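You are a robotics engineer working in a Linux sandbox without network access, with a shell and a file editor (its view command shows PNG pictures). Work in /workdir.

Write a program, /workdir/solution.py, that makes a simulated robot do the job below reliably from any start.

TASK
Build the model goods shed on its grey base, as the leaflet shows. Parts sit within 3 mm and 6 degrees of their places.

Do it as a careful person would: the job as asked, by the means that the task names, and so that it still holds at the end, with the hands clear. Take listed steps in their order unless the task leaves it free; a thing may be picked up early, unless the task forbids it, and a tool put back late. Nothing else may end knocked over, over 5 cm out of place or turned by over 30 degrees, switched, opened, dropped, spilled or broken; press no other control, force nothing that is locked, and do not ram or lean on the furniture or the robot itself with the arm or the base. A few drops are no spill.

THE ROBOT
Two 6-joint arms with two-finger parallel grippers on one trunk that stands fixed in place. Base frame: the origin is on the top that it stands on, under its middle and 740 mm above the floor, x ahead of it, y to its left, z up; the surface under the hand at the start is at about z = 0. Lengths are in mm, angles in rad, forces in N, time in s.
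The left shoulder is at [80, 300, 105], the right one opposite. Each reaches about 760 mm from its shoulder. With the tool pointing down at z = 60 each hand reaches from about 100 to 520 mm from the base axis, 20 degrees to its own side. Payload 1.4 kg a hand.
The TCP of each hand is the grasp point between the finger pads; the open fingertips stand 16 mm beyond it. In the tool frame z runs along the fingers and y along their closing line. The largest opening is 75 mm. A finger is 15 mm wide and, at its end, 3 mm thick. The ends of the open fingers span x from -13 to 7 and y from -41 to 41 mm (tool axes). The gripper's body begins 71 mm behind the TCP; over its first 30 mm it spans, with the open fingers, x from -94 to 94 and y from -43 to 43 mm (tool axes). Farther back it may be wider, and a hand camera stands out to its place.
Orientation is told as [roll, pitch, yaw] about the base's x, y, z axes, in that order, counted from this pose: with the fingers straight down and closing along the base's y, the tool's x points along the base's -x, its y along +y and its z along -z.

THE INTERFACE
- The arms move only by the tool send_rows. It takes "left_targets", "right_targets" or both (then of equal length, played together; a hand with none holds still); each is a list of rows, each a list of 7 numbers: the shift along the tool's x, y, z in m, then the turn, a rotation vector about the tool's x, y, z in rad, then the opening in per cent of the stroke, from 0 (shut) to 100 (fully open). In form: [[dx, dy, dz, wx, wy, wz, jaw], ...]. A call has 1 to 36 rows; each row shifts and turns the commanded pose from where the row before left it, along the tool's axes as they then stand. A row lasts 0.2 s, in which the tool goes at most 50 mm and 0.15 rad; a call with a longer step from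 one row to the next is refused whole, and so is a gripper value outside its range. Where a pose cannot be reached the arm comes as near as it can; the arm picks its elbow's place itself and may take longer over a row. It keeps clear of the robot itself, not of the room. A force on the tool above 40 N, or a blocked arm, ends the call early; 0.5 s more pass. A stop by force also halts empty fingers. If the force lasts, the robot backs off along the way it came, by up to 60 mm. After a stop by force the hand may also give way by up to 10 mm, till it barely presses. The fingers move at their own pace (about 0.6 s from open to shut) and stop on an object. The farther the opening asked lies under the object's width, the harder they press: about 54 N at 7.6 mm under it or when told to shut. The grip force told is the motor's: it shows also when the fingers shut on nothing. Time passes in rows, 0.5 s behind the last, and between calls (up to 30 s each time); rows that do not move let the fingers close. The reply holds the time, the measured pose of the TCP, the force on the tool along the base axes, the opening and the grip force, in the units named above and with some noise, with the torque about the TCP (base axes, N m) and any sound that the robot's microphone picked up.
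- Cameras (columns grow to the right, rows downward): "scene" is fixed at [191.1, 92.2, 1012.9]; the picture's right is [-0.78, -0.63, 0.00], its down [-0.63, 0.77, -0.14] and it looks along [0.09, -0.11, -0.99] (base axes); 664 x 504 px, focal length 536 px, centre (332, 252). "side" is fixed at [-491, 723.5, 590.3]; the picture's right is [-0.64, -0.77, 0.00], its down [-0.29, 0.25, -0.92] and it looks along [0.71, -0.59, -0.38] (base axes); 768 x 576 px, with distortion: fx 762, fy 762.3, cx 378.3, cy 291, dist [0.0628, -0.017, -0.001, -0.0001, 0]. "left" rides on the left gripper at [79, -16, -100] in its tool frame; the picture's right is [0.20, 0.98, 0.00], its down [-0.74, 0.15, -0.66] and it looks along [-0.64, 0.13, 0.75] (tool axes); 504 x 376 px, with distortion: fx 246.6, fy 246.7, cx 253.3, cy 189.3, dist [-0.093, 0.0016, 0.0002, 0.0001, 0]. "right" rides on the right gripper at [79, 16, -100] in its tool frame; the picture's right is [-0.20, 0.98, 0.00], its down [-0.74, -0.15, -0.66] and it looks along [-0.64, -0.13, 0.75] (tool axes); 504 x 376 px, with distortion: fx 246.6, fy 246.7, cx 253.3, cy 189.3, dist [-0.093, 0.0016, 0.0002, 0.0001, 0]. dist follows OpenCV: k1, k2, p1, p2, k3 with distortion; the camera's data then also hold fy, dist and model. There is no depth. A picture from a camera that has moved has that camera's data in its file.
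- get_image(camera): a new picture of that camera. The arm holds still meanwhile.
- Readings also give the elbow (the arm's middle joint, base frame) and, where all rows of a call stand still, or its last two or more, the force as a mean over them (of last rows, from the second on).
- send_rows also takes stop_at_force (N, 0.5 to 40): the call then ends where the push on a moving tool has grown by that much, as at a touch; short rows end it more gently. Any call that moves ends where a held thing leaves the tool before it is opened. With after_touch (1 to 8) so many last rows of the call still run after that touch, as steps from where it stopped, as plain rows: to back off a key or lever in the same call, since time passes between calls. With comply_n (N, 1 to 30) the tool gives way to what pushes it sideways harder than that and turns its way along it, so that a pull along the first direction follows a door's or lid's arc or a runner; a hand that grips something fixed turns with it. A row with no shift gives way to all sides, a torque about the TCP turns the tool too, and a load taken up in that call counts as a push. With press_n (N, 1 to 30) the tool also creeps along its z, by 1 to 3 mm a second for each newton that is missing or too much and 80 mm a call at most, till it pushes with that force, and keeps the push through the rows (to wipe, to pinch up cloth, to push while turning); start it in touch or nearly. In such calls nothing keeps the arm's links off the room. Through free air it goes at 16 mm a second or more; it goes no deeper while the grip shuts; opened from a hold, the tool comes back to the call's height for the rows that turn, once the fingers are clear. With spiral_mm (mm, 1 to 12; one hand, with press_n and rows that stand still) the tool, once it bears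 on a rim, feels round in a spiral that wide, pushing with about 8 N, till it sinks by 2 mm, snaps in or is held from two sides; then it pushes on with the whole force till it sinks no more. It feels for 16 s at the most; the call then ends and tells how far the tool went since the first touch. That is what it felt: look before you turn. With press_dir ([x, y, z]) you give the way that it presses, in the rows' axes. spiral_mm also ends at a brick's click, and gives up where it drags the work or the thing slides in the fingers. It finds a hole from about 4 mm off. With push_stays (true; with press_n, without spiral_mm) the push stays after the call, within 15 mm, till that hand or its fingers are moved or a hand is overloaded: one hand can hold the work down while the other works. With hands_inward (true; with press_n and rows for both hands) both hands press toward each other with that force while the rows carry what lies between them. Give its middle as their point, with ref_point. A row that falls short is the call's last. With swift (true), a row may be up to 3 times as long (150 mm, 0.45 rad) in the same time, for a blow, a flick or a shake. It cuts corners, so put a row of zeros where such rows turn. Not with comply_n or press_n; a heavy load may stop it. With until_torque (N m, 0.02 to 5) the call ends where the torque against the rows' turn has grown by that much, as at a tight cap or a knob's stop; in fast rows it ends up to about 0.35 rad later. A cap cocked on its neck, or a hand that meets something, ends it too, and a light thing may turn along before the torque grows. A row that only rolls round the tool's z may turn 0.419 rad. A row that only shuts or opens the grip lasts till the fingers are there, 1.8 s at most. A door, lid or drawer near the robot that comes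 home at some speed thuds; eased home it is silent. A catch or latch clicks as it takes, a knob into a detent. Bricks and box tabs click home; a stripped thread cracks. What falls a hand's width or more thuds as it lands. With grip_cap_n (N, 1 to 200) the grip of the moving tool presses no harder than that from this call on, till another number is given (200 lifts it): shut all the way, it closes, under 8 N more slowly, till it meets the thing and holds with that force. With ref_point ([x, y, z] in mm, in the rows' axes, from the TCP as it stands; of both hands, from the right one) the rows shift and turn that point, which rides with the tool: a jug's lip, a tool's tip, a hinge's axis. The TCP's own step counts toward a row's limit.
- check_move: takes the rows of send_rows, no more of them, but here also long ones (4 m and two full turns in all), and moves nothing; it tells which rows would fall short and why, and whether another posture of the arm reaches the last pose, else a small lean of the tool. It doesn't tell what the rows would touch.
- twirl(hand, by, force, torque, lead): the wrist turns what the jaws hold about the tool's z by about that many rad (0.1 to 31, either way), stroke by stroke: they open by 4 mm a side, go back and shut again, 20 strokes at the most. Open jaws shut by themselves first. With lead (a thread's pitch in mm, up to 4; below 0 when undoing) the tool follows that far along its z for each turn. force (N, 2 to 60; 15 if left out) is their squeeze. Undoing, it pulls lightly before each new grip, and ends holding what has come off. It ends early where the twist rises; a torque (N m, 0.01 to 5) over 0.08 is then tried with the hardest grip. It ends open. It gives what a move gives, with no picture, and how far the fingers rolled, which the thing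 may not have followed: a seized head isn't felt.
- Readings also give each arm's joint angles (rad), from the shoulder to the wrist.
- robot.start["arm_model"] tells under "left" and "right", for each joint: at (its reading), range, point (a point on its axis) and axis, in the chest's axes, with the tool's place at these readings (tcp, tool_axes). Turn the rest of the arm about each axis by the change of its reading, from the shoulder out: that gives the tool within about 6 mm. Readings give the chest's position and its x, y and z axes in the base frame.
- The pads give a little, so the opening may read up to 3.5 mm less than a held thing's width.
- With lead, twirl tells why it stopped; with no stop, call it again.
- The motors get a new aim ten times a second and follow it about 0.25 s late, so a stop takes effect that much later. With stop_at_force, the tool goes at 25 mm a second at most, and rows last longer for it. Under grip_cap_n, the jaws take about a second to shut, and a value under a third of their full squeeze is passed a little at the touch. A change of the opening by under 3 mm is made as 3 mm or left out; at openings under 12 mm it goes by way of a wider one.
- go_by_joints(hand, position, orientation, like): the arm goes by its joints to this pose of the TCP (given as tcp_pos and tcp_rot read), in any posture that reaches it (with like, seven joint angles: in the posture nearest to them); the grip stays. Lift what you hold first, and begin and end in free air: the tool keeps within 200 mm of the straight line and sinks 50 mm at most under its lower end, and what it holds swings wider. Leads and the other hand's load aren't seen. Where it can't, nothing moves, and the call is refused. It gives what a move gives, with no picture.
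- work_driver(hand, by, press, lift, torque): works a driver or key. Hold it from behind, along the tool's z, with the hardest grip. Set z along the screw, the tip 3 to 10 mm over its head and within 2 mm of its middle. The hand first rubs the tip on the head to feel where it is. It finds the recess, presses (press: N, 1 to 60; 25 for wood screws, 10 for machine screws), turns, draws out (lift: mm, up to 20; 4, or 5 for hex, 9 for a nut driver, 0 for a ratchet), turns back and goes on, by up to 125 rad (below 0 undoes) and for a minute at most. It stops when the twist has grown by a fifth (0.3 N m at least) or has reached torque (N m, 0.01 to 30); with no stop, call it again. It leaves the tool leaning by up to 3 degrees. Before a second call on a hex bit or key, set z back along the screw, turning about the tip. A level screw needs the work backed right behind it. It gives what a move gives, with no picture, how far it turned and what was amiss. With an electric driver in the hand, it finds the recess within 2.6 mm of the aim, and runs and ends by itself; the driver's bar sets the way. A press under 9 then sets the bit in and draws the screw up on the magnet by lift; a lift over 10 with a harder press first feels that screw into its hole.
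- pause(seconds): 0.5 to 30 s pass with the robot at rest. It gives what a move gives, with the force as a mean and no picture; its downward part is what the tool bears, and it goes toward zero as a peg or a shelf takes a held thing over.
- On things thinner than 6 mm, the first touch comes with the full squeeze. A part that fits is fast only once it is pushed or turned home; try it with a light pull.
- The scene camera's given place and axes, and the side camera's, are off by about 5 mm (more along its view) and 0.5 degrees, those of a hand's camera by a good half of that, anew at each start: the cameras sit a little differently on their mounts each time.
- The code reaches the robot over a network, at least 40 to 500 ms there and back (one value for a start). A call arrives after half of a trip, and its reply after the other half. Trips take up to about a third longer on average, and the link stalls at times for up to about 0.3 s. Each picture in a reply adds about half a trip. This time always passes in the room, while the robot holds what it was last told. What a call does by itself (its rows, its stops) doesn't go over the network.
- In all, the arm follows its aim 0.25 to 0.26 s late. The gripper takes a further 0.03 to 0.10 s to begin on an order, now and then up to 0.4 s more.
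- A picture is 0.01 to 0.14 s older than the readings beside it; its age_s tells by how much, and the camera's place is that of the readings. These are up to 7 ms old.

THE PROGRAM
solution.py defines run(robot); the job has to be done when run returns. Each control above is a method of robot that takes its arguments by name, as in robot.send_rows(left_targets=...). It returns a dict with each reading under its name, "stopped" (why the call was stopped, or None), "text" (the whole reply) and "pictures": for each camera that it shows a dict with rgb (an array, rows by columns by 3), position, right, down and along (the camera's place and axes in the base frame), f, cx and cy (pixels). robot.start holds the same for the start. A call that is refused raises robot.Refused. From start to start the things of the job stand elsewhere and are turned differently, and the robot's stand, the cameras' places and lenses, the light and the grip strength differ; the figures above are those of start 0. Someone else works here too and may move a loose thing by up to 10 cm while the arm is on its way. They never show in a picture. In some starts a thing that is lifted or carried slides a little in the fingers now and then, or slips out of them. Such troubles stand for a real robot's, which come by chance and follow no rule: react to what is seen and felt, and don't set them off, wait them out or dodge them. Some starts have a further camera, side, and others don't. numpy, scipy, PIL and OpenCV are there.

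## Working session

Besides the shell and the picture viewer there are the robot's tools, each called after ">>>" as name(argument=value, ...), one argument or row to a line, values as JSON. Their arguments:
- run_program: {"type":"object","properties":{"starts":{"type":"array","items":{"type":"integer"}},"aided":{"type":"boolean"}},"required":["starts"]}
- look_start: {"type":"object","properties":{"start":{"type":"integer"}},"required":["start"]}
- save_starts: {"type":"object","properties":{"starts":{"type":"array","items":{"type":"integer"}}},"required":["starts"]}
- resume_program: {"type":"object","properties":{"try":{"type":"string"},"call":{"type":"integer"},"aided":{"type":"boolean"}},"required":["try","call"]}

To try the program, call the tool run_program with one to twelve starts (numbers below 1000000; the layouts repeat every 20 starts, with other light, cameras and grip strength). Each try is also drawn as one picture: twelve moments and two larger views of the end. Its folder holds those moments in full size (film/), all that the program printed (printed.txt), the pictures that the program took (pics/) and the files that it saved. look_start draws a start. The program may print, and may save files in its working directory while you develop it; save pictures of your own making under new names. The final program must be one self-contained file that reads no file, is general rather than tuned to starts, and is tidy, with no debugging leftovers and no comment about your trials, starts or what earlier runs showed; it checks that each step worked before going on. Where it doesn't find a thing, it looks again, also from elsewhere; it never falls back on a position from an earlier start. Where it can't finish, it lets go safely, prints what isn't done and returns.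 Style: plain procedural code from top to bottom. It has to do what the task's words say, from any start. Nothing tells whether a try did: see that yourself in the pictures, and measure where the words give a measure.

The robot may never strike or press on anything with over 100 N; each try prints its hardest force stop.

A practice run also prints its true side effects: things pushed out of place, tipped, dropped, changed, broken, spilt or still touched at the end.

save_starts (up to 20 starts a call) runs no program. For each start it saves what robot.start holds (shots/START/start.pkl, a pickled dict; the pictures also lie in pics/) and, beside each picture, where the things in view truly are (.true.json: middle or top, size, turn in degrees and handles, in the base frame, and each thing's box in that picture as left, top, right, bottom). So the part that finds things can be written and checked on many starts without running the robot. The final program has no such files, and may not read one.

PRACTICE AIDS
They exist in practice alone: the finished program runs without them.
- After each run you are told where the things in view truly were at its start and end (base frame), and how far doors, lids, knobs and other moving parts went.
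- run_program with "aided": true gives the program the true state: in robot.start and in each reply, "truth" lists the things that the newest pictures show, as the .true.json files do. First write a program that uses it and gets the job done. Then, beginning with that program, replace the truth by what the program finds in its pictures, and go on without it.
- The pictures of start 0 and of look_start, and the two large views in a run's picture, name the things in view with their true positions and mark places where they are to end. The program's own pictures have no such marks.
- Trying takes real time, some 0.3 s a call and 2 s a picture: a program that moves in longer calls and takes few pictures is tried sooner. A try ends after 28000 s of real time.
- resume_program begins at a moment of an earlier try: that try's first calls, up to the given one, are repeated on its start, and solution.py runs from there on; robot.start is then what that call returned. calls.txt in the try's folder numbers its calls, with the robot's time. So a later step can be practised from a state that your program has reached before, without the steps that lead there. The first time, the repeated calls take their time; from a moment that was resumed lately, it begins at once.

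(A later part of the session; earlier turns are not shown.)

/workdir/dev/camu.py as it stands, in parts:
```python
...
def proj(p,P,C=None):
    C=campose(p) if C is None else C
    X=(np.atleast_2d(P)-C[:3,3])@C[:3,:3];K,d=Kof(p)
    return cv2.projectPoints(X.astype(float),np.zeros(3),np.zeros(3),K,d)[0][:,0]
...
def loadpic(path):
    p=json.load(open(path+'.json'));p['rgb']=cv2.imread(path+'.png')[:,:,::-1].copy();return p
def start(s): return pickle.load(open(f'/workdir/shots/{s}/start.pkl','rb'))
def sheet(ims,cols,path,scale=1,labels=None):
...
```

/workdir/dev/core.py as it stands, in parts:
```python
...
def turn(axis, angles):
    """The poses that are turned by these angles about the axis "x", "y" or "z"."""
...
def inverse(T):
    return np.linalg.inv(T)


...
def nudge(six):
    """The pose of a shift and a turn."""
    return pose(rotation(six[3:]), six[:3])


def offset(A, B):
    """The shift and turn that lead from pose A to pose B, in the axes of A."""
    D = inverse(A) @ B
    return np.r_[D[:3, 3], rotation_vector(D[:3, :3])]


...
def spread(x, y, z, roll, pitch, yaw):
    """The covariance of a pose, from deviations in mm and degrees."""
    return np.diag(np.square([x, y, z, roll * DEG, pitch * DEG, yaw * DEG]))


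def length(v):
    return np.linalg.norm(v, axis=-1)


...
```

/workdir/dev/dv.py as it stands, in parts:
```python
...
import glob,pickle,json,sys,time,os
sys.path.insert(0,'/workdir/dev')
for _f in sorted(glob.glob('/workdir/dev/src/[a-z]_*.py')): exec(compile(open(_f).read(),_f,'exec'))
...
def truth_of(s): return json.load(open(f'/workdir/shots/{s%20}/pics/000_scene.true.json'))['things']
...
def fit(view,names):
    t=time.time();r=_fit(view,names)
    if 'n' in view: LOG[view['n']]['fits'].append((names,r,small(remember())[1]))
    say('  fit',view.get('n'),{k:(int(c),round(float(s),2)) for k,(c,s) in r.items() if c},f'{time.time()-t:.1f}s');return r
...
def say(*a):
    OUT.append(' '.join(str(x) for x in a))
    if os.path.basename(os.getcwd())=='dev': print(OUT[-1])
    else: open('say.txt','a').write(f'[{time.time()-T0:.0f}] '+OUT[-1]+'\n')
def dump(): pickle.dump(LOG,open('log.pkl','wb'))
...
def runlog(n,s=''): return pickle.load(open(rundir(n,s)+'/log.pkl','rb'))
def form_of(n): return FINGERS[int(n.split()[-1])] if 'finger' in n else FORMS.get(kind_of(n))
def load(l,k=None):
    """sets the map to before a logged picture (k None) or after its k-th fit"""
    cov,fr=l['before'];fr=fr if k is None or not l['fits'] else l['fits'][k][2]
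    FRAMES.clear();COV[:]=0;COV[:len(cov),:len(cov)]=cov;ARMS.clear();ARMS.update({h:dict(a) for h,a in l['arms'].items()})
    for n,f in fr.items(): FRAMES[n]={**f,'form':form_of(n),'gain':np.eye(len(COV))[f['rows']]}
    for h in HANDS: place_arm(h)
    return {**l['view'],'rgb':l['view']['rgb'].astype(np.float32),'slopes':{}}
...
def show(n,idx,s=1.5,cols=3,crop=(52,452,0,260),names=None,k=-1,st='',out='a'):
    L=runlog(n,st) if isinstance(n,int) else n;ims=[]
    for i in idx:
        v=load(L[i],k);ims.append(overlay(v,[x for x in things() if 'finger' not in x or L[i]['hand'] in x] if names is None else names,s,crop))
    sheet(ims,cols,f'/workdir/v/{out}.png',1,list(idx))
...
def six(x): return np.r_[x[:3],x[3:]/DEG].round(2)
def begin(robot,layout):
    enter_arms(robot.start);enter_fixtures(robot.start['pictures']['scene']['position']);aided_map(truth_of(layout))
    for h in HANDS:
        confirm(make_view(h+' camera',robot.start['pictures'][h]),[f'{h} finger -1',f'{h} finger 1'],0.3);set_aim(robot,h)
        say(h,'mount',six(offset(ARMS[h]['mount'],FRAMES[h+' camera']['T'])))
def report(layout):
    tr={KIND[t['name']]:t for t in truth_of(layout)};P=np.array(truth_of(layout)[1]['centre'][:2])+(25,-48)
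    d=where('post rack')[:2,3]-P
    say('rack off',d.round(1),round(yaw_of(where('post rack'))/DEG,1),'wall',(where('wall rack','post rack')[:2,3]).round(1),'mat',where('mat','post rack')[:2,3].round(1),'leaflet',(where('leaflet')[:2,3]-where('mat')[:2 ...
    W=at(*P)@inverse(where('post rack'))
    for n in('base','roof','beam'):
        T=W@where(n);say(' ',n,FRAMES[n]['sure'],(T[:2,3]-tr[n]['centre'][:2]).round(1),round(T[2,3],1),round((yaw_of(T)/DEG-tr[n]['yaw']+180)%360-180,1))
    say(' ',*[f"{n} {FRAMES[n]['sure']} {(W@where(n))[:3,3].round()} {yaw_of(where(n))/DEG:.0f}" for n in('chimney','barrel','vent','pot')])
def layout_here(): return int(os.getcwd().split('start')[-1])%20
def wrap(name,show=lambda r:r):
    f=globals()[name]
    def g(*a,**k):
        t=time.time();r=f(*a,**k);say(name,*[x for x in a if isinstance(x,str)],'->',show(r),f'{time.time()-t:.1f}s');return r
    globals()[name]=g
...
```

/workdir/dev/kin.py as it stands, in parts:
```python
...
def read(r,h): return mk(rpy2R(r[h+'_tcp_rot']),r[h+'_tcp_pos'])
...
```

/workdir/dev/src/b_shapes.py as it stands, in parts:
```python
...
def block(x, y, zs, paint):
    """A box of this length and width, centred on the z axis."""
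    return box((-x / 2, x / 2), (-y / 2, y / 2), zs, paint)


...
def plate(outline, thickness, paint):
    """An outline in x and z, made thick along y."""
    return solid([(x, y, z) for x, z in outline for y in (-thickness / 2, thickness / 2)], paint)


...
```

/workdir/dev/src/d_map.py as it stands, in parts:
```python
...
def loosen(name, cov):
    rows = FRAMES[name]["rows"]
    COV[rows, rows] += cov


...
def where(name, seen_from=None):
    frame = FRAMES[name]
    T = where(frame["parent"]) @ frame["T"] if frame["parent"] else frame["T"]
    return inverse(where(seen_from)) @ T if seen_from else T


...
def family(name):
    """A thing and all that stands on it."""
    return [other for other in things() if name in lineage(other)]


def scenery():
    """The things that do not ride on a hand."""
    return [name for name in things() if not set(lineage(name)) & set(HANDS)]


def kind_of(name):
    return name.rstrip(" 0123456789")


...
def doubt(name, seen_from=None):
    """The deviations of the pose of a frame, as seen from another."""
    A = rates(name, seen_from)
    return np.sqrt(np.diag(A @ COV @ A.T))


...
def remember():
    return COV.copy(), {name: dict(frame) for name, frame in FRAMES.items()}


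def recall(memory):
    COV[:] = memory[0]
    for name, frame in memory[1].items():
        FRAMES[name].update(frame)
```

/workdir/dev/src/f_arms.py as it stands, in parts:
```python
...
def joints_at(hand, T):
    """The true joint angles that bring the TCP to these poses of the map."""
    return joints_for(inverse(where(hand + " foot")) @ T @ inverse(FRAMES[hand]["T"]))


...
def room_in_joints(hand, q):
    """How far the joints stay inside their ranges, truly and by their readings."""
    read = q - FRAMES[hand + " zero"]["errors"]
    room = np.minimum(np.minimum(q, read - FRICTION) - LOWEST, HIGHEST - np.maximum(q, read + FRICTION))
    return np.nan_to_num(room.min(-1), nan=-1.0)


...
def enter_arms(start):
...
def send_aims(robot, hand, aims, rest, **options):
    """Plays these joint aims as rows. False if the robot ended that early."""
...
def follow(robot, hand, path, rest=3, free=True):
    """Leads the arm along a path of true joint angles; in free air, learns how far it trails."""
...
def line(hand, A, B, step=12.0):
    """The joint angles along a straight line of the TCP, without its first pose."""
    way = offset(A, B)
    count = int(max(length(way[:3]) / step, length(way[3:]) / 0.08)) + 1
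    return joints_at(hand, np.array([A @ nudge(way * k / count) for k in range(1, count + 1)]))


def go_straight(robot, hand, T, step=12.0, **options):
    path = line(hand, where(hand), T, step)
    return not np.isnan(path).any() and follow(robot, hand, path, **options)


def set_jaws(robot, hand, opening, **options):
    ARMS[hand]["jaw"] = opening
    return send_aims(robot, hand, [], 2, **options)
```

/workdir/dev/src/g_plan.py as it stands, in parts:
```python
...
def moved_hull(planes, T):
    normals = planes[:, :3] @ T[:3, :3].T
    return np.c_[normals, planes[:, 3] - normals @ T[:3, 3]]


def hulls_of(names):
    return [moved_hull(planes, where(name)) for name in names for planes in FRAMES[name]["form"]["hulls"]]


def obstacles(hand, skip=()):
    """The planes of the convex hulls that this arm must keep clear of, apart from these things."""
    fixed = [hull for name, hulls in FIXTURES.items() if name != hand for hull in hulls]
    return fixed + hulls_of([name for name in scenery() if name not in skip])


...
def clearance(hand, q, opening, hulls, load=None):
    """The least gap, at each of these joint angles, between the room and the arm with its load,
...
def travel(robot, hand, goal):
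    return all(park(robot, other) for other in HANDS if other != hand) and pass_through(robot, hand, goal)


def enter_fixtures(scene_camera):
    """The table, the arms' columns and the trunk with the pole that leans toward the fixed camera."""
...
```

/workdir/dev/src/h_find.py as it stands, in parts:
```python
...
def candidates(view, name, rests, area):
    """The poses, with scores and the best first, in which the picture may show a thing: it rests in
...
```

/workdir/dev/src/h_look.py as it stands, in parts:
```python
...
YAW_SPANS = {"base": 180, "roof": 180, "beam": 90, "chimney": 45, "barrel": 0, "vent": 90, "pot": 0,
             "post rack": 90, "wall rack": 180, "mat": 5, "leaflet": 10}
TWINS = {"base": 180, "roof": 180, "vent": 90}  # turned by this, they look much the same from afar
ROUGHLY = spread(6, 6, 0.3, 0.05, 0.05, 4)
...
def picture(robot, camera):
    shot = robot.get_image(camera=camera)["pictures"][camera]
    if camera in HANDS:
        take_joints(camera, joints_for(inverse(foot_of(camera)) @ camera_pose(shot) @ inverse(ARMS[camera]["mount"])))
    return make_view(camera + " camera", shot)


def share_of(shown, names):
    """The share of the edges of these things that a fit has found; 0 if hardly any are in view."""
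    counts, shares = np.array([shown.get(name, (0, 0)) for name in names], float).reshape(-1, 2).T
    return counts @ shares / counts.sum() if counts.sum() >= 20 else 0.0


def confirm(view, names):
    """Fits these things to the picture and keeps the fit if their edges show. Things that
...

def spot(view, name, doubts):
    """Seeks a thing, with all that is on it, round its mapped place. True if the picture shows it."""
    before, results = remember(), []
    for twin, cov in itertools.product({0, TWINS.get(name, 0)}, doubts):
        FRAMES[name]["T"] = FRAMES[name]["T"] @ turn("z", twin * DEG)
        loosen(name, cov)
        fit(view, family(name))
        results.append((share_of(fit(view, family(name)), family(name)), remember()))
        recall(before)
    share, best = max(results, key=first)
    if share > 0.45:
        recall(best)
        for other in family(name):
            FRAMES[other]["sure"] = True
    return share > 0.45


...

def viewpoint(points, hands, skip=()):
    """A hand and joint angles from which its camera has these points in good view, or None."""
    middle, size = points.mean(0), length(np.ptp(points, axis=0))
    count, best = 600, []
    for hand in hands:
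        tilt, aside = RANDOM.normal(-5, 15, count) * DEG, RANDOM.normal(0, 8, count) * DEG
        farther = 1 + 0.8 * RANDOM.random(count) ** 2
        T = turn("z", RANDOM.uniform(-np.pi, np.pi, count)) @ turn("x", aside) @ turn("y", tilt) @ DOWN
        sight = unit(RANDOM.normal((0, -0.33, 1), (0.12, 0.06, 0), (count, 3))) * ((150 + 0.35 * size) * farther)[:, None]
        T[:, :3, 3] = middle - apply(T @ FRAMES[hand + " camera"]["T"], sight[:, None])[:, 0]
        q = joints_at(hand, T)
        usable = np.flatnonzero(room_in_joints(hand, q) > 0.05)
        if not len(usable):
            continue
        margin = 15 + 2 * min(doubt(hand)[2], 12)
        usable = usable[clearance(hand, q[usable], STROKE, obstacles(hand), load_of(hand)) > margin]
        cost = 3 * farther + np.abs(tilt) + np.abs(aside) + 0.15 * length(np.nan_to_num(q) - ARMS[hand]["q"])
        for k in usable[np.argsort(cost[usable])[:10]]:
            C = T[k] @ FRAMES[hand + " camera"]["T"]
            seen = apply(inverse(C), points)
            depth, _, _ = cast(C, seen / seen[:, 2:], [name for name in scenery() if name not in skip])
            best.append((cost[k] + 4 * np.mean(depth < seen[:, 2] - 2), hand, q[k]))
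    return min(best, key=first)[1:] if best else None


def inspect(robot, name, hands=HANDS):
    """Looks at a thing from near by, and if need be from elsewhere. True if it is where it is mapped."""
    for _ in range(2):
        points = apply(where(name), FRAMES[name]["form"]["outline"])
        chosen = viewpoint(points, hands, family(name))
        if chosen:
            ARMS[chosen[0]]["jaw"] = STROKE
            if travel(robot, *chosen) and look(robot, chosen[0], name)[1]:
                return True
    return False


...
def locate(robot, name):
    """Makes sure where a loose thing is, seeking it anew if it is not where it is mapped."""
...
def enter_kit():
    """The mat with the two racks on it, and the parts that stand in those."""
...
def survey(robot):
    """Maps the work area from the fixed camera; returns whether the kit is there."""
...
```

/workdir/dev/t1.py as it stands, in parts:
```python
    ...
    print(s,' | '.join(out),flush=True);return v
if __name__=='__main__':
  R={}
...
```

```bash
cd /workdir/dev; cat > src/i_grasp.py <<'E'


# ---------------------------------------------------------------- choosing a grasp

# Where the fingers may take each kind of part: the point, the turn of their closing line from
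# the part's y axis in degrees, and the part's width there.
HOLDS = {
    "post": [((0, 0, 60), across, 16) for across in (0, 90)],
    "plain": [((x, 0, 53), 0, 5.5) for x in (-6, 6)],
    "window": [((x, 0, 53), 0, 5.5) for x in (-6, 6)],
    "door": [((x, 0, 59), 0, 5.5) for x in (-6, 6)],
    "gable": [((0, 0, 73), 0, 5.5)],
    "partition": [((0, 0, 73), 0, 5.5)],
    "beam": [((x, 0, 17.5), 0, 10) for x in (-38, -30, 30, 38)],
    "roof": [((0, 0, 55), 0, 12)],
    "chimney": [((0, 0, 37), across, 21.8) for across in (0, 90)],
    "vent": [((0, 0, 27), 0, 17), ((0, 0, 27), 90, 24.8)],
    "barrel": [((0, 0, 24), across, 21.4) for across in range(0, 180, 20)],
    "pot": [((0, 0, 24), across, 13.3) for across in range(0, 180, 20)],
}
LIFT = 45.0
TAKING_ROOM, GIVING_ROOM = 18.0, 14.0  # by how much the fingers open wider than the part


def grasps(kind):
    """All poses of the TCP on a part of this kind, and the part's width at each."""
    tilts = turn("y", np.arange(-180, 180, 10) * DEG) @ DOWN
    poses = [at(*point, yaw=(across + half) * DEG) @ tilts for point, across, _ in HOLDS[kind] for half in (0, 180)]
    return np.concatenate(poses), np.repeat([width for *_, width in HOLDS[kind]], 2 * len(tilts))


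def ease(hand, poses, heights, openings, hulls):
    """How well the hand gets to each pose from above: up to 1, and below 0 if it does not."""
    q = joints_at(hand, at(z=np.array(heights), yaw=np.zeros(len(heights))) @ poses[:, None])
    room = room_in_joints(hand, q).min(1)
    worth = np.full(len(poses), -9.0)
    for opening in np.unique(openings):
        some = (room > 0.01) & (poses[:, 2, 2] < -0.4) & (openings == opening)
        if some.any():
            gap = clearance(hand, q[some], opening, hulls).min(1)
            tilt = np.abs(np.arcsin(-poses[some, 2, 0]) - 5 * DEG)
            worth[some] = np.where(gap > 0.5, (np.minimum(gap, 12) / 24 + np.minimum(room[some], 0.12) / 0.24) * (1 - 0.4 * tilt), gap - 1)
    return worth


def choose_grasp(name, targets, entry):
    """The best way to bring a part to one of these poses: its worth, the hand, the grasp, the
    part's width there and the number of the target."""
    poses, widths = grasps(kind_of(name))
    ways = []
    for hand in HANDS:
        hulls = obstacles(hand, family(name))
        taking = ease(hand, where(name) @ poses, (0, LIFT / 2, LIFT), widths + TAKING_ROOM, hulls)
        for number, target in enumerate(targets):
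            giving = ease(hand, target @ poses, (0, entry / 2, entry, entry + 22), widths + GIVING_ROOM, hulls)
            worth = np.minimum(taking, giving) + 0.2 * np.maximum(taking, giving) * (np.minimum(taking, giving) > 0)
            k = worth.argmax()
            ways.append((worth[k], hand, poses[k], widths[k], number))
    return max(ways, key=first)
E
cat > src/j_build.py <<'E'


# ---------------------------------------------------------------- taking and setting parts

# The leaflet's steps: the part, what it sits on, its seat there, in how many ways it looks the
# same when turned round, and how far above the seat it enters.
STEPS = [
    *[(f"post {number}", "base", at(x, y, 4), 4, 14) for number, (x, y) in enumerate(SOCKETS, 1)],
    ("partition", "base", at(-10, 0, DECK, np.pi / 2), 2, 61),
    ("gable 1", "base", at(-78, 0, DECK, np.pi / 2), 2, 61),
    ("gable 2", "base", at(58, 0, DECK, np.pi / 2), 2, 61),
    ("plain", "base", at(-44, 40, DECK), 2, 61),
    ("window 1", "base", at(24, 40, DECK), 2, 61),
    ("door", "base", at(-44, -40, DECK), 2, 61),
    ("window 2", "base", at(24, -40, DECK), 2, 61),
    ("beam", "base", at(-10, 0, 98), 2, 12),
    ("roof", "base", at(-10, 0, 75), 1, 12),
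    ("chimney", "roof", at(50, 0, 43.2), 4, 9),
    ("vent", "roof", at(-47, 0, 43.2), 2, 9),
    ("barrel", "base", at(85, -36, 14), 18, 4),
    ("pot", "chimney", at(0, 0, 33.3), 18, 8),
]
GRIP_FORCE = 35.0
IN_GRIP = spread(1.0, 0.2, 1.0, 0.4, 1.5, 0.4)
SLID = spread(1.0, 0.05, 1.0, 0.1, 1.5, 0.1)
BUMPED = spread(0.5, 0.5, 0.02, 0.01, 0.01, 0.3)
PRESSED = spread(1.0, 1.0, 1.5, 0.4, 0.4, 0.2)


def holds(hand):
    return ARMS[hand]["opening"] > ARMS[hand]["width"] - 4


def rise(robot, hand, height):
    """Lifts the hand straight up by this much, or as far as the joints allow."""
    path = line(hand, where(hand), at(z=height) @ where(hand))
    path = path[np.cumprod(room_in_joints(hand, path) > -0.01).astype(bool)]
    return len(path) > 0 and follow(robot, hand, path, free=False)


def relax(robot, hand):
    """Takes the push off the arm without moving it."""
    arm = ARMS[hand]
    arm["side"] = np.zeros(6)
    send_aims(robot, hand, [arm["read"] + arm["bias"]], 1)


def take(robot, hand, name, grasp, width):
    """Picks a part up. True if the fingers hold it."""
    arm = ARMS[hand]
    arm["jaw"] = width + TAKING_ROOM
    if not travel(robot, hand, joints_at(hand, at(z=LIFT) @ where(name) @ grasp)):
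        return False
    for height in (LIFT, LIFT, LIFT, 0, 0):
        miss = offset(where(hand), at(z=height) @ where(name) @ grasp)
        say("  take miss", height, six(miss), six(doubt(name, hand)))
        if height == LIFT and "seen" in arm and length(miss[:3]) < 4:
            continue
        if "seen" in arm and length(miss[:3]) < 1.5:
            break
        if "seen" in arm:
            go_straight(robot, hand, at(z=height) @ where(name) @ grasp)
        arm["seen"] = True
        if not look(robot, hand, name):
            del arm["seen"]
            rise(robot, hand, LIFT - height + 10)
            return False
    del arm["seen"]
    miss = offset(where(hand), where(name) @ grasp)
    say("  close at", six(miss))
    relax(robot, hand)
    set_jaws(robot, hand, 0, grip_cap_n=GRIP_FORCE)
    send_aims(robot, hand, [], 4)
    say("  opening", arm["opening"], width)
    arm["width"] = width
    if not holds(hand) or arm["opening"] > width + 2:
        set_jaws(robot, hand, width + TAKING_ROOM)
        rise(robot, hand, LIFT)
        FRAMES[name]["sure"] = False
        return False
    if FRAMES[name]["parent"]:
        loosen(FRAMES[name]["parent"], BUMPED)
    put(hand + " grip", nudge(miss * (1, 0, 1, 0, 1, 0)), IN_GRIP, hand)
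    put(name, inverse(grasp), np.zeros((6, 6)), hand + " grip")
    arm["held"] = name
    rise(robot, hand, max(LIFT, 110 - where(name)[2, 3]))
    return holds(hand)


def watch(robot, hand, support):
    """Looks at the held part and at what it is to sit on. True if both show."""
    loosen(hand + " grip", SLID)
    return holds(hand) and look(robot, hand, support)


def insert(robot, hand, name, support, seat, entry):
    """Brings the held part down into its seat. True if it has gone all the way."""
    def tool_at(height, aside=(0, 0)):
        return where(support) @ at(*aside, height) @ seat @ inverse(where(name, hand))

    def miss():
        return offset(seat, where(name, support))

    def lower(heights, aside):
        path = joints_at(hand, np.array([tool_at(height, aside) for height in heights]))
        follow(robot, hand, path, free=False)
        say("  by readings", six(miss()))
        loosen(hand, PRESSED)
        loosen(support, BUMPED)
        seen = watch(robot, hand, support)
        say("  seen", six(miss()))
        loosen(hand, PRESSED)
        return seen

    if not travel(robot, hand, joints_at(hand, tool_at(entry + 22))) or not watch(robot, hand, support):
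        return False
    say("  high", six(miss()), "grip", six(offset(np.eye(4), FRAMES[hand + " grip"]["T"])))
    for attempt in range(10):
        aside = RANDOM.normal(0, 0.08 * attempt, 2)
        go_straight(robot, hand, tool_at(entry + 5), step=6)
        say("  low by readings", six(miss()))
        if not watch(robot, hand, support):
            return False
        say("  low", six(miss()), six(doubt(name, support)), "grip", six(offset(np.eye(4), FRAMES[hand + " grip"]["T"])))
        if not lower(np.linspace(entry + 4, max(entry - 9, -4), 6), aside):
            return False
        if 2 < miss()[2] < entry - 4 and not lower(np.linspace(miss()[2], -3, int(miss()[2] / 6) + 2)[1:], (0, 0)):
            return False
        if miss()[2] <= 2:
            say("TAPS", name, attempt + 1)
            return True
        rise(robot, hand, entry + 12 - miss()[2])
    return False


def let_go(robot, hand, support):
    """Opens the fingers, leaves the part on this support, and lifts the hand off it."""
    arm = ARMS[hand]
    name = arm["held"]
    relax(robot, hand)
    T = where(name, support)
    set_jaws(robot, hand, arm["width"] + GIVING_ROOM)
    arm["held"] = None
    put(name, T, spread(0.7, 0.7, 1.0, 1.2, 1.2, 1.2), support)
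    rise(robot, hand, LIFT)


def seated(name, support, seat, ways):
    misses = [offset(seat @ turn("z", 2 * np.pi * k / ways), where(name, support)) for k in range(ways)]
    miss = min(misses, key=lambda six: abs(six[5]))
    say("  seated?", name, six(miss), six(doubt(name, support)))
    return FRAMES[name]["sure"] and length(miss[:3]) < 2.2 and length(miss[3:5]) < 4 * DEG


def build_step(robot, name, support, seat, ways, entry):
    seats = seat @ turn("z", np.arange(ways) * 2 * np.pi / ways)
    worth, hand, grasp, width, number = choose_grasp(name, where(support) @ seats, entry)
    say("STEP", name, hand, round(worth, 2), "tilt", round(np.arcsin(-grasp[2, 0]) / DEG), grasp[:3, 3])
    if worth < 0 or not take(robot, hand, name, grasp, width):
        return False
    done = insert(robot, hand, name, support, seats[number], entry)
    let_go(robot, hand, support)
    look(robot, hand, name)
    return done and seated(name, support, seat, ways)
E
python - <<'E'
p='src/h_look.py';s=open(p).read()
a=s.index('def spot(');b=s.index('def viewpoint(')
s=s[:a]+'''def spot(view, name, poses, cov):
    """Seeks a thing, with all that is on it, round these poses and their twins. Returns the share of it that shows."""
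    before, results = remember(), [(0.0, None)]
    for T, twin in itertools.product(poses, {0, TWINS.get(name, 0)}):
        FRAMES[name]["T"] = T @ turn("z", twin * DEG)
        loosen(name, cov)
        fit(view, family(name))
        results.append((share_of(fit(view, family(name)), family(name)), remember()))
        recall(before)
    share, best = max(results, key=first)
    if share > 0.45:
        recall(best)
        for other in family(name):
            FRAMES[other]["sure"] = True
    return share


def look(robot, hand, name):
    """Takes a picture and corrects the map by it. True if it shows this thing, and what the hand holds."""
    view, held = picture(robot, hand), ARMS[hand]["held"]
    if held and not confirm(view, [held]):
        loosen(hand + " grip", spread(4, 0, 4, 0, 8, 0))
        if spot(view, held, [FRAMES[held]["T"]], 0 * ROUGHLY) <= 0.45:
            return False
    shown = confirm(view, [other for other in scenery() if FRAMES[other]["sure"]])
    if FRAMES[name]["sure"] and set(shown) & set(family(name)):
        return True
    if FRAMES[name]["parent"] or held:
        return spot(view, name, [FRAMES[name]["T"]], 0.05 * ROUGHLY) > 0.45
    before, T = remember(), FRAMES[name]["T"]
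    if spot(view, name, [T], ROUGHLY) < 0.75:
        recall(before)
        near = candidates(view, name, [(np.eye(4), YAW_SPANS[name] * DEG)], T[:2, 3] + [(-110, -110), (110, 110)])
        spot(view, name, [T] + [other for score, other in near[:2] if score > 0], ROUGHLY)
    return FRAMES[name]["sure"]


'''+s[b:]
s=s.replace('look(robot, chosen[0], name)[1]','look(robot, chosen[0], name)')
open(p,'w').write(s)
E
cat >> dv.py <<'E'
def checkpoint(robot,tag):
    """state for resume_program: the number of the last call is in calls.txt at this clock"""
    r=robot.pause(seconds=0.5);say('CHECKPOINT',tag,'clock',r['clock'])
    pickle.dump((remember()[0],{n:{k:v for k,v in f.items() if k not in('form',)} for n,f in FRAMES.items()},ARMS,FIXTURES,r['clock']),open(f'ck_{tag}.pkl','wb'))
def restore(path):
    cov,fr,arms,fx,_=pickle.load(open(path,'rb'));FRAMES.clear();COV[:]=cov;ARMS.clear();ARMS.update(arms);FIXTURES.clear();FIXTURES.update(fx)
    for n,f in fr.items(): FRAMES[n]={**f,'form':form_of(n)}
wrap('take');wrap('insert');wrap('build_step')
E
cat > ../solution.py <<'E'
import sys; sys.path.insert(0,'/workdir/dev')
from dv import *
def run(robot):
  try:
    ok=survey(robot)
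    for name in ("post rack","wall rack","base","roof","beam","chimney","barrel","vent","pot"):
        locate(robot,name)
    report(layout_here())
    for k,step in enumerate(STEPS):
        checkpoint(robot,k)
        if not build_step(robot,*step): break
  finally: dump()
E
python - <<'E'
from dv import *
import dv
class R:
    class Refused(Exception):pass
L=runlog(10,'100');load(L[-1],-1);enter_fixtures([191,92,1013])
for name,support,seat,ways,entry in STEPS:
    seats=seat@turn('z',np.arange(ways)*2*np.pi/ways);t=time.time()
    w,h,g,wd,n=choose_grasp(name,where(support)@seats,entry);print(name,h,round(w,2),round(np.arcsin(-g[2,0])/DEG),g[:3,3],round(time.time()-t,1))
    put(name,seats[n],np.zeros((6,6)),support)
E
```

```text
post 1 right 1.16 10 [ 0.  0. 60.] 0.0
post 2 right 1.16 10 [ 0.  0. 60.] 0.0
post 3 right 1.13 10 [ 0.  0. 60.] 0.0
post 4 right 1.16 10 [ 0.  0. 60.] 0.0
post 5 right 1.07 20 [ 0.  0. 60.] 0.0
post 6 right 1.16 10 [ 0.  0. 60.] 0.0
partition right 0.91 40 [ 0.  0. 73.] 0.0
gable 1 left 0.33 60 [ 0.  0. 73.] 0.0
gable 2 left 0.99 30 [ 0.  0. 73.] 0.0
plain left 0.72 30 [-6.  0. 53.] 0.0
window 1 right 0.77 20 [-6.  0. 53.] 0.0
door right 0.56 40 [ 6.  0. 59.] 0.0
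window 2 left 0.72 30 [-6.  0. 53.] 0.0
beam left 0.63 20 [38.   0.  17.5] 0.0
roof right -4.38 -20 [ 0.  0. 55.] 0.0
chimney left 0.56 50 [ 0.  0. 37.] 0.0
vent right 0.74 20 [ 0.  0. 27.] 0.0
barrel left 0.58 -20 [ 0.  0. 24.] 0.2
pot right 0.6 30 [ 0.  0. 24.] 0.1
```

```bash
cd /workdir/dev; cat > plan.py <<'E'
from dv import *
import dv
SC={**pickle.load(open('sca.pkl','rb')),**pickle.load(open('scb.pkl','rb'))}
def world(s):
    FRAMES.clear();COV[:]=0;FIXTURES.clear();enter_arms(start(s));enter_fixtures(start(s)['pictures']['scene']['position']);enter_kit()
    W=SC[s][0];FRAMES['mat']['T']=W['mat'];middle=W['mat'][:2,3]
    FIXTURES["unknown"] = [moved_hull(part["planes"], at(*middle + (0, side * 745))) for side in (-1, 1)
                           for part in (block(420, 800, (0, 110), "lead"), plate([(110, 0), (265, 270), (370, 0)], 800, "lead"))]
    for n in ('leaflet','base','roof','beam','chimney','barrel','vent','pot'): put(n,W[n],np.zeros((6,6)),None,FORMS[n])
if __name__=='__main__':
  for s in range(20):
    world(s);out=[]
    for name,support,seat,ways,entry in STEPS:
        seats=seat@turn('z',np.arange(ways)*2*np.pi/ways)
        w,h,g,wd,n=choose_grasp(name,where(support)@seats,entry);out.append(f"{h[0]}{round(np.arcsin(-g[2,0])/DEG):3d}{'*' if w<0 else '.' if w<0.4 else ' '}")
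        put(name,seats[n],np.zeros((6,6)),support)
    print('%2d'%s,' '.join(out))
  print('  ',' '.join(f'{s[0][:5]:5}' for s in STEPS))
  for t in (0,10,20,30,40):
    row=[]
    for r in (150,200,250,300,350,400,450,500):
        z=np.arange(0,400,2.);T=at(60+r,300,z,0*z)@turn('y',-t*DEG)@DOWN;ok=room_in_joints('left',joints_at('left',T))>0.02;row.append(int(z[ok].max()) if ok.any() else -1)
    print(t,row,T[0,2,0].round(2))
E
python plan.py; python - <<'E'
import sys;sys.path.insert(0,'/workdir/dev')
from plan import *
for s in range(20): print(s,*[f"{n} {SC[s][0][n][:2,3].round().astype(int)}" for n in('chimney','barrel','vent','pot')])
E
```

```text
 0 r 10  r 10  r 10  r 10  r 20  r 10  r 40  r 40  l 20  l 30  l 20  r 40  l 30  l 30  r-20  l 60* r 20  l-20  l 30 
 1 r 10  r 10  r 10  r 10  r 10  r 10  l 20  l 20  l 20  l 20  l 20  r 20  l 30  l  0* r 10  l 30  r 10  r  0* r 30 
 2 r 10  r 10  r  0  r 10  r 10  r  0  r 30  r 40  l 20  r 30* r 20  r 20  r 20  l-20  r 10  l 30  l 30  l  0  r 30 
 3 r 10  r  0  r 10  r 10  r 10  r 10  l 20  l 20  l 20  l 20  l 20  l 10  l 20  l 10  r 10  r 20  l 20  r 50  r 20 
 4 r 10  r 10  r 10  r 10  r 10  r 10  l 20  l 20  l 30* l 30  r 20  l 20  l 20  l 40  r 10  r 20  r 20  r-20  r 20 
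 5 r 10  r 10  r 10  r 10  r 10  r 10  l 20  l 20  l 20  l 50* r 20  r 20  l 30  l 40  r 10  r 20  r 20  l  0* r-20*
 6 r 10  r 20  r 10  r 10  r 10  r 10  l  0* l 20  r 60* l 20  l 30* l 40  r 40* l  0* r 10  r 20  r 50  r 50  r 20 
 7 r 10  r 10  r 10  r 10  r 10  r 10  l-20  l 20  l-30  l 20  l 20  l 10  l 20  l 10  r 10  l 20  l 20  r-40  r 20 
 8 r 10  r 10  r 10  r 10  r 10  r  0  r 40  l 20  r 60* l 20  r 20  l 10  l 20  l 10  r 10  l 30  l  0* r-40  r 20 
 9 r 10  r 10  r 10  r 10  r 10  r 10  r 40  l 20  r 60* l 20  l 30* l 30  l 30* l 10  r 10  l 40  r 20  r 50  r 20 
10 r 10  r  0  r 10  r 10  r 10  r 10  r 40  l 20  r 40  l 20  r 20  r 10  l 20  l  0* l  0* r 20  l 20  r-20  r 20 
11 r 10  r 10  r 10  r 10  r 10  r 10  r 40  r 40  l-20* l 20  l 20  l 20  l 20  l 10  r-10  l 20  r 10  r-20  l 20 
12 r 10  r 10  r 10  r 10  r  0  r 10  r 10  r 10  r 20  r 20  r 20  r 10  r 20  r 10  r 10  r 20  r 10  r-10* r 20 
13 r 10  r 10  r 10  r 10  r 10  r 10  l 20  l 20  l-20  l 20  l 20  l 10  l 20  l 10  r 10  l 20  l-40  r-20  r 20 
14 r 10  r 10  r 10  r 10  r 10  r 10  r 30  l 20  l 30* l 30  r 20  l 20  l 20  l-10  r 10  r 20  l 20  r-20  r 20 
15 r 20  r 30  r 10  r 20  r 10  r 10  l 20  l 20  l  0* l 30  r 30  l 20  l 20  l 40  r 20  r 20  l 20  r-40  l 40 
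16 r 10  r 10  r 10  r 10  r 10  l 20  l 20  l 10  l 30  l 20  l 20  l 20  l 20  l 10  l 50* r 30  r 20  r-30* l 30 
17 r 10  r 20  r 10  r 10  r 10  r 10  r 40  l 20  r 60* l 20  r 20  l 20  l 20  l 10  r 10  l-30  r 30  r 50  r 20 
18 r 10  r 10  r 10  r 10  r 10  r 10  r 40  r 40  l 20  l 30  l 20  r 20  l 30  r 10  r 20  r 20  r 10  l-20  l 30 
19 r 10  r 10  r 10  r 10  r 10  r 10  r 40  l 20  r 60* l 20  r 20  l 20  l 20  r 20  r 10  r 20  r 20  r-20  l 30 
   post  post  post  post  post  post  parti gable gable plain windo door  windo beam  roof  chimn vent  barre pot  
0 [160, 170, 170, 160, 140, 104, 44, -1] 0.0
10 [188, 204, 210, 206, 192, 166, 124, 34] -0.17
20 [218, 240, 250, 252, 244, 224, 190, 126] -0.34
30 [256, 282, 296, 300, 294, 278, 250, 196] -0.5
40 [300, 328, 342, 348, 344, 330, 300, 256] -0.64
0 chimney [600 212] barrel [474 103] vent [251 -89] pot [ 319 -182]
1 chimney [491  29] barrel [ 409 -166] vent [431  -7] pot [ 225 -142]
2 chimney [99 81] barrel [407  92] vent [452 228] pot [461  84]
3 chimney [445  13] barrel [ 461 -169] vent [454 125] pot [ 198 -186]
4 chimney [450 -64] barrel [ 183 -162] vent [151 -89] pot [ 347 -225]
5 chimney [ 431 -175] barrel [ 439 -442] vent [ 343 -175] pot [ 301 -390]
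6 chimney [ 228 -135] barrel [197  -5] vent [125 -76] pot [ 353 -263]
7 chimney [219 150] barrel [ 206 -164] vent [556 242] pot [ 409 -138]
8 chimney [480  37] barrel [ 204 -276] vent [450 346] pot [197 -23]
9 chimney [446  82] barrel [497  58] vent [ 426 -131] pot [195 -97]
10 chimney [ 124 -173] barrel [125  -8] vent [143 -51] pot [389 103]
11 chimney [538 181] barrel [ 153 -330] vent [404  17] pot [462 200]
12 chimney [ 453 -229] barrel [ 407 -627] vent [ 467 -172] pot [ 400 -509]
13 chimney [405  29] barrel [164 -97] vent [37 76] pot [165  77]
14 chimney [161 -94] barrel [ 217 -149] vent [464 196] pot [ 325 -302]
15 chimney [264 -58] barrel [256  93] vent [203 -29] pot [492  98]
16 chimney [145 -26] barrel [  99 -103] vent [454 -43] pot [293 154]
17 chimney [434 -72] barrel [485  33] vent [ 225 -122] pot [  99 -141]
18 chimney [506 -77] barrel [509  63] vent [ 456 -118] pot [457 114]
19 chimney [494 -51] barrel [204 -71] vent [ 441 -115] pot [483 225]
```

```bash
cd /workdir/dev; cat > diag.py <<'E'
from plan import *
def named(hand,skip):
    d={n:h for n,h in FIXTURES.items() if n!=hand};d.update({n:hulls_of([n]) for n in scenery() if n not in skip});return d
def why(hand,T,heights,opening,skip):
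    q=joints_at(hand,at(z=np.array(heights),yaw=np.zeros(len(heights)))@T);room=room_in_joints(hand,q)
    if room.min()<=0.01:
        k=room.argmin();return f'joint{np.nan_to_num(np.minimum(q[k]-LOWEST,HIGHEST-q[k]),nan=-9).argmin()+1}@{heights[k]:.0f} {room.min():.2f}'
    g={n:clearance(hand,q,opening,h).min() for n,h in named(hand,skip).items()};g['own']=clearance(hand,q,opening,[]).min()-0.01;n=min(g,key=g.get);return f'{n} {g[n]:.1f}'
for s in range(20):
    world(s)
    for name,support,seat,ways,entry in STEPS:
        seats=seat@turn('z',np.arange(ways)*2*np.pi/ways)
        w,h,g,wd,n=choose_grasp(name,where(support)@seats,entry)
        if w<0.0:
            poses,widths=grasps(kind_of(name));o=[]
            for hand in HANDS:
                hulls=obstacles(hand,family(name));tk=ease(hand,where(name)@poses,(0,22,45),widths+TAKING_ROOM,hulls)
                gv=np.max([ease(hand,where(support)@t@poses,(0,entry/2,entry,entry+22),widths+GIVING_ROOM,hulls) for t in seats],0);o.append(f'{hand[0]} take {(tk>0).sum()} give {(gv>0).sum()}')
            print(s,name,f'{w:.1f}',h[0],round(np.arcsin(-g[2,0])/DEG),'|',why(h,where(name)@g,(0,22,45),wd+TAKING_ROOM,family(name)),'|',why(h,where(support)@seats[n]@g,(0,entry/2,entry,entry+22),wd+GIVING_ROOM,family(name)),'|',*o)
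        put(name,seats[n],np.zeros((6,6)),support)
E
python diag.py
```

```text
0 chimney -7.1 l 60 | unknown -6.1 | roof 14.7 | l take 0 give 28 r take 0 give 36
1 beam -9.0 l 0 | joint2@0 -1.00 | joint4@0 -1.59 | l take 0 give 50 r take 0 give 70
1 barrel -3.0 r 0 | mat 7.8 | roof -2.0 | l take 7 give 0 r take 71 give 0
2 plain -0.7 r 30 | window 2 17.3 | gable 2 0.3 | l take 26 give 0 r take 5 give 4
4 gable 2 -2.5 l 30 | unknown -1.5 | trunk 9.7 | l take 8 give 2 r take 0 give 24
5 plain -6.0 l 50 | window 2 12.0 | partition -5.0 | l take 28 give 0 r take 0 give 4
5 barrel -9.0 l 0 | joint2@0 -1.00 | joint4@0 -1.85 | l take 0 give 36 r take 0 give 36
5 pot -7.6 r -20 | unknown -6.6 | chimney 0.3 | l take 0 give 144 r take 0 give 180
6 partition -9.0 l 0 | joint4@45 -1.20 | joint4@30 -1.34 | l take 7 give 0 r take 0 give 4
6 gable 2 -8.9 r 60 | plain -7.9 | post 5 13.5 | l take 8 give 0 r take 0 give 12
6 window 1 -0.7 l 30 | door 16.3 | gable 1 0.3 | l take 23 give 0 r take 1 give 6
6 window 2 -2.5 r 40 | gable 1 -1.5 | gable 2 0.1 | l take 24 give 0 r take 3 give 6
6 beam -9.0 l 0 | joint2@0 -1.00 | joint4@0 -1.49 | l take 0 give 34 r take 0 give 56
8 gable 2 -8.9 r 60 | plain -7.9 | post 5 13.5 | l take 8 give 12 r take 0 give 12
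8 vent -9.0 l 0 | joint4@45 -1.59 | joint4@0 -1.57 | l take 0 give 32 r take 0 give 18
9 gable 2 -8.9 r 60 | plain -7.9 | post 5 13.5 | l take 8 give 0 r take 0 give 12
9 window 1 -0.7 l 30 | door 16.3 | gable 1 0.3 | l take 26 give 0 r take 0 give 6
9 window 2 -1.5 l 30 | wall rack 26.9 | trunk -0.5 | l take 26 give 0 r take 0 give 6
10 beam -9.0 l 0 | joint4@45 -1.96 | joint4@0 -1.57 | l take 8 give 42 r take 0 give 50
10 roof -9.0 l 0 | joint2@0 -1.00 | joint4@0 -1.45 | l take 0 give 5 r take 8 give 6
11 gable 2 -4.9 l -20 | window 2 18.9 | trunk -3.9 | l take 8 give 0 r take 0 give 12
12 barrel -0.6 r -10 | mat 7.5 | roof 0.4 | l take 0 give 0 r take 31 give 0
14 gable 2 -2.5 l 30 | unknown -1.5 | post 6 17.6 | l take 8 give 8 r take 0 give 22
15 gable 2 -9.0 l 0 | joint4@0 -1.64 | joint4@83 -1.08 | l take 10 give 6 r take 0 give 10
16 roof -1.5 l 50 | post 5 -0.5 | beam 8.0 | l take 0 give 9 r take 5 give 5
16 barrel -6.8 r -30 | table 8.9 | post 5 -5.8 | l take 21 give 0 r take 48 give 0
17 gable 2 -8.9 r 60 | plain -7.9 | post 5 13.5 | l take 8 give 14 r take 0 give 12
19 gable 2 -8.9 r 60 | plain -7.9 | post 5 13.5 | l take 8 give 2 r take 0 give 12
```

```bash
cd /workdir/dev; python - <<'E'
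from dv import *
from camu import loadpic,proj
ims=[]
for s,l in((112,12),(101,1)):
    p=loadpic(sorted(glob.glob(f'/workdir/runs/010_start{s}/pics/*_scene.png'))[1][:-4]);M=np.array(truth_of(l)[1]['centre'][:2])+(25,-48)+(98,225)
    Y,X=np.meshgrid(np.arange(700,-700,-1.),np.arange(330,-250,-1.));P=np.c_[X.ravel()+M[0],Y.ravel()+M[1],0*X.ravel()]
    m=proj(p,P).astype(np.float32).reshape(*X.shape,2);im=cv2.remap(p['rgb'],m[...,0],m[...,1],cv2.INTER_CUBIC)
    for y in range(-700,701,50):
        for x in range(-200,301,50): cv2.circle(im,(700-y,330-x),3 if y%200==0 and x%100==0 else 1,(0,0,255),-1)
    ims.append(im)
sheet(ims,1,'/workdir/v/a.png',1)
E
```

```text
(no output)
```

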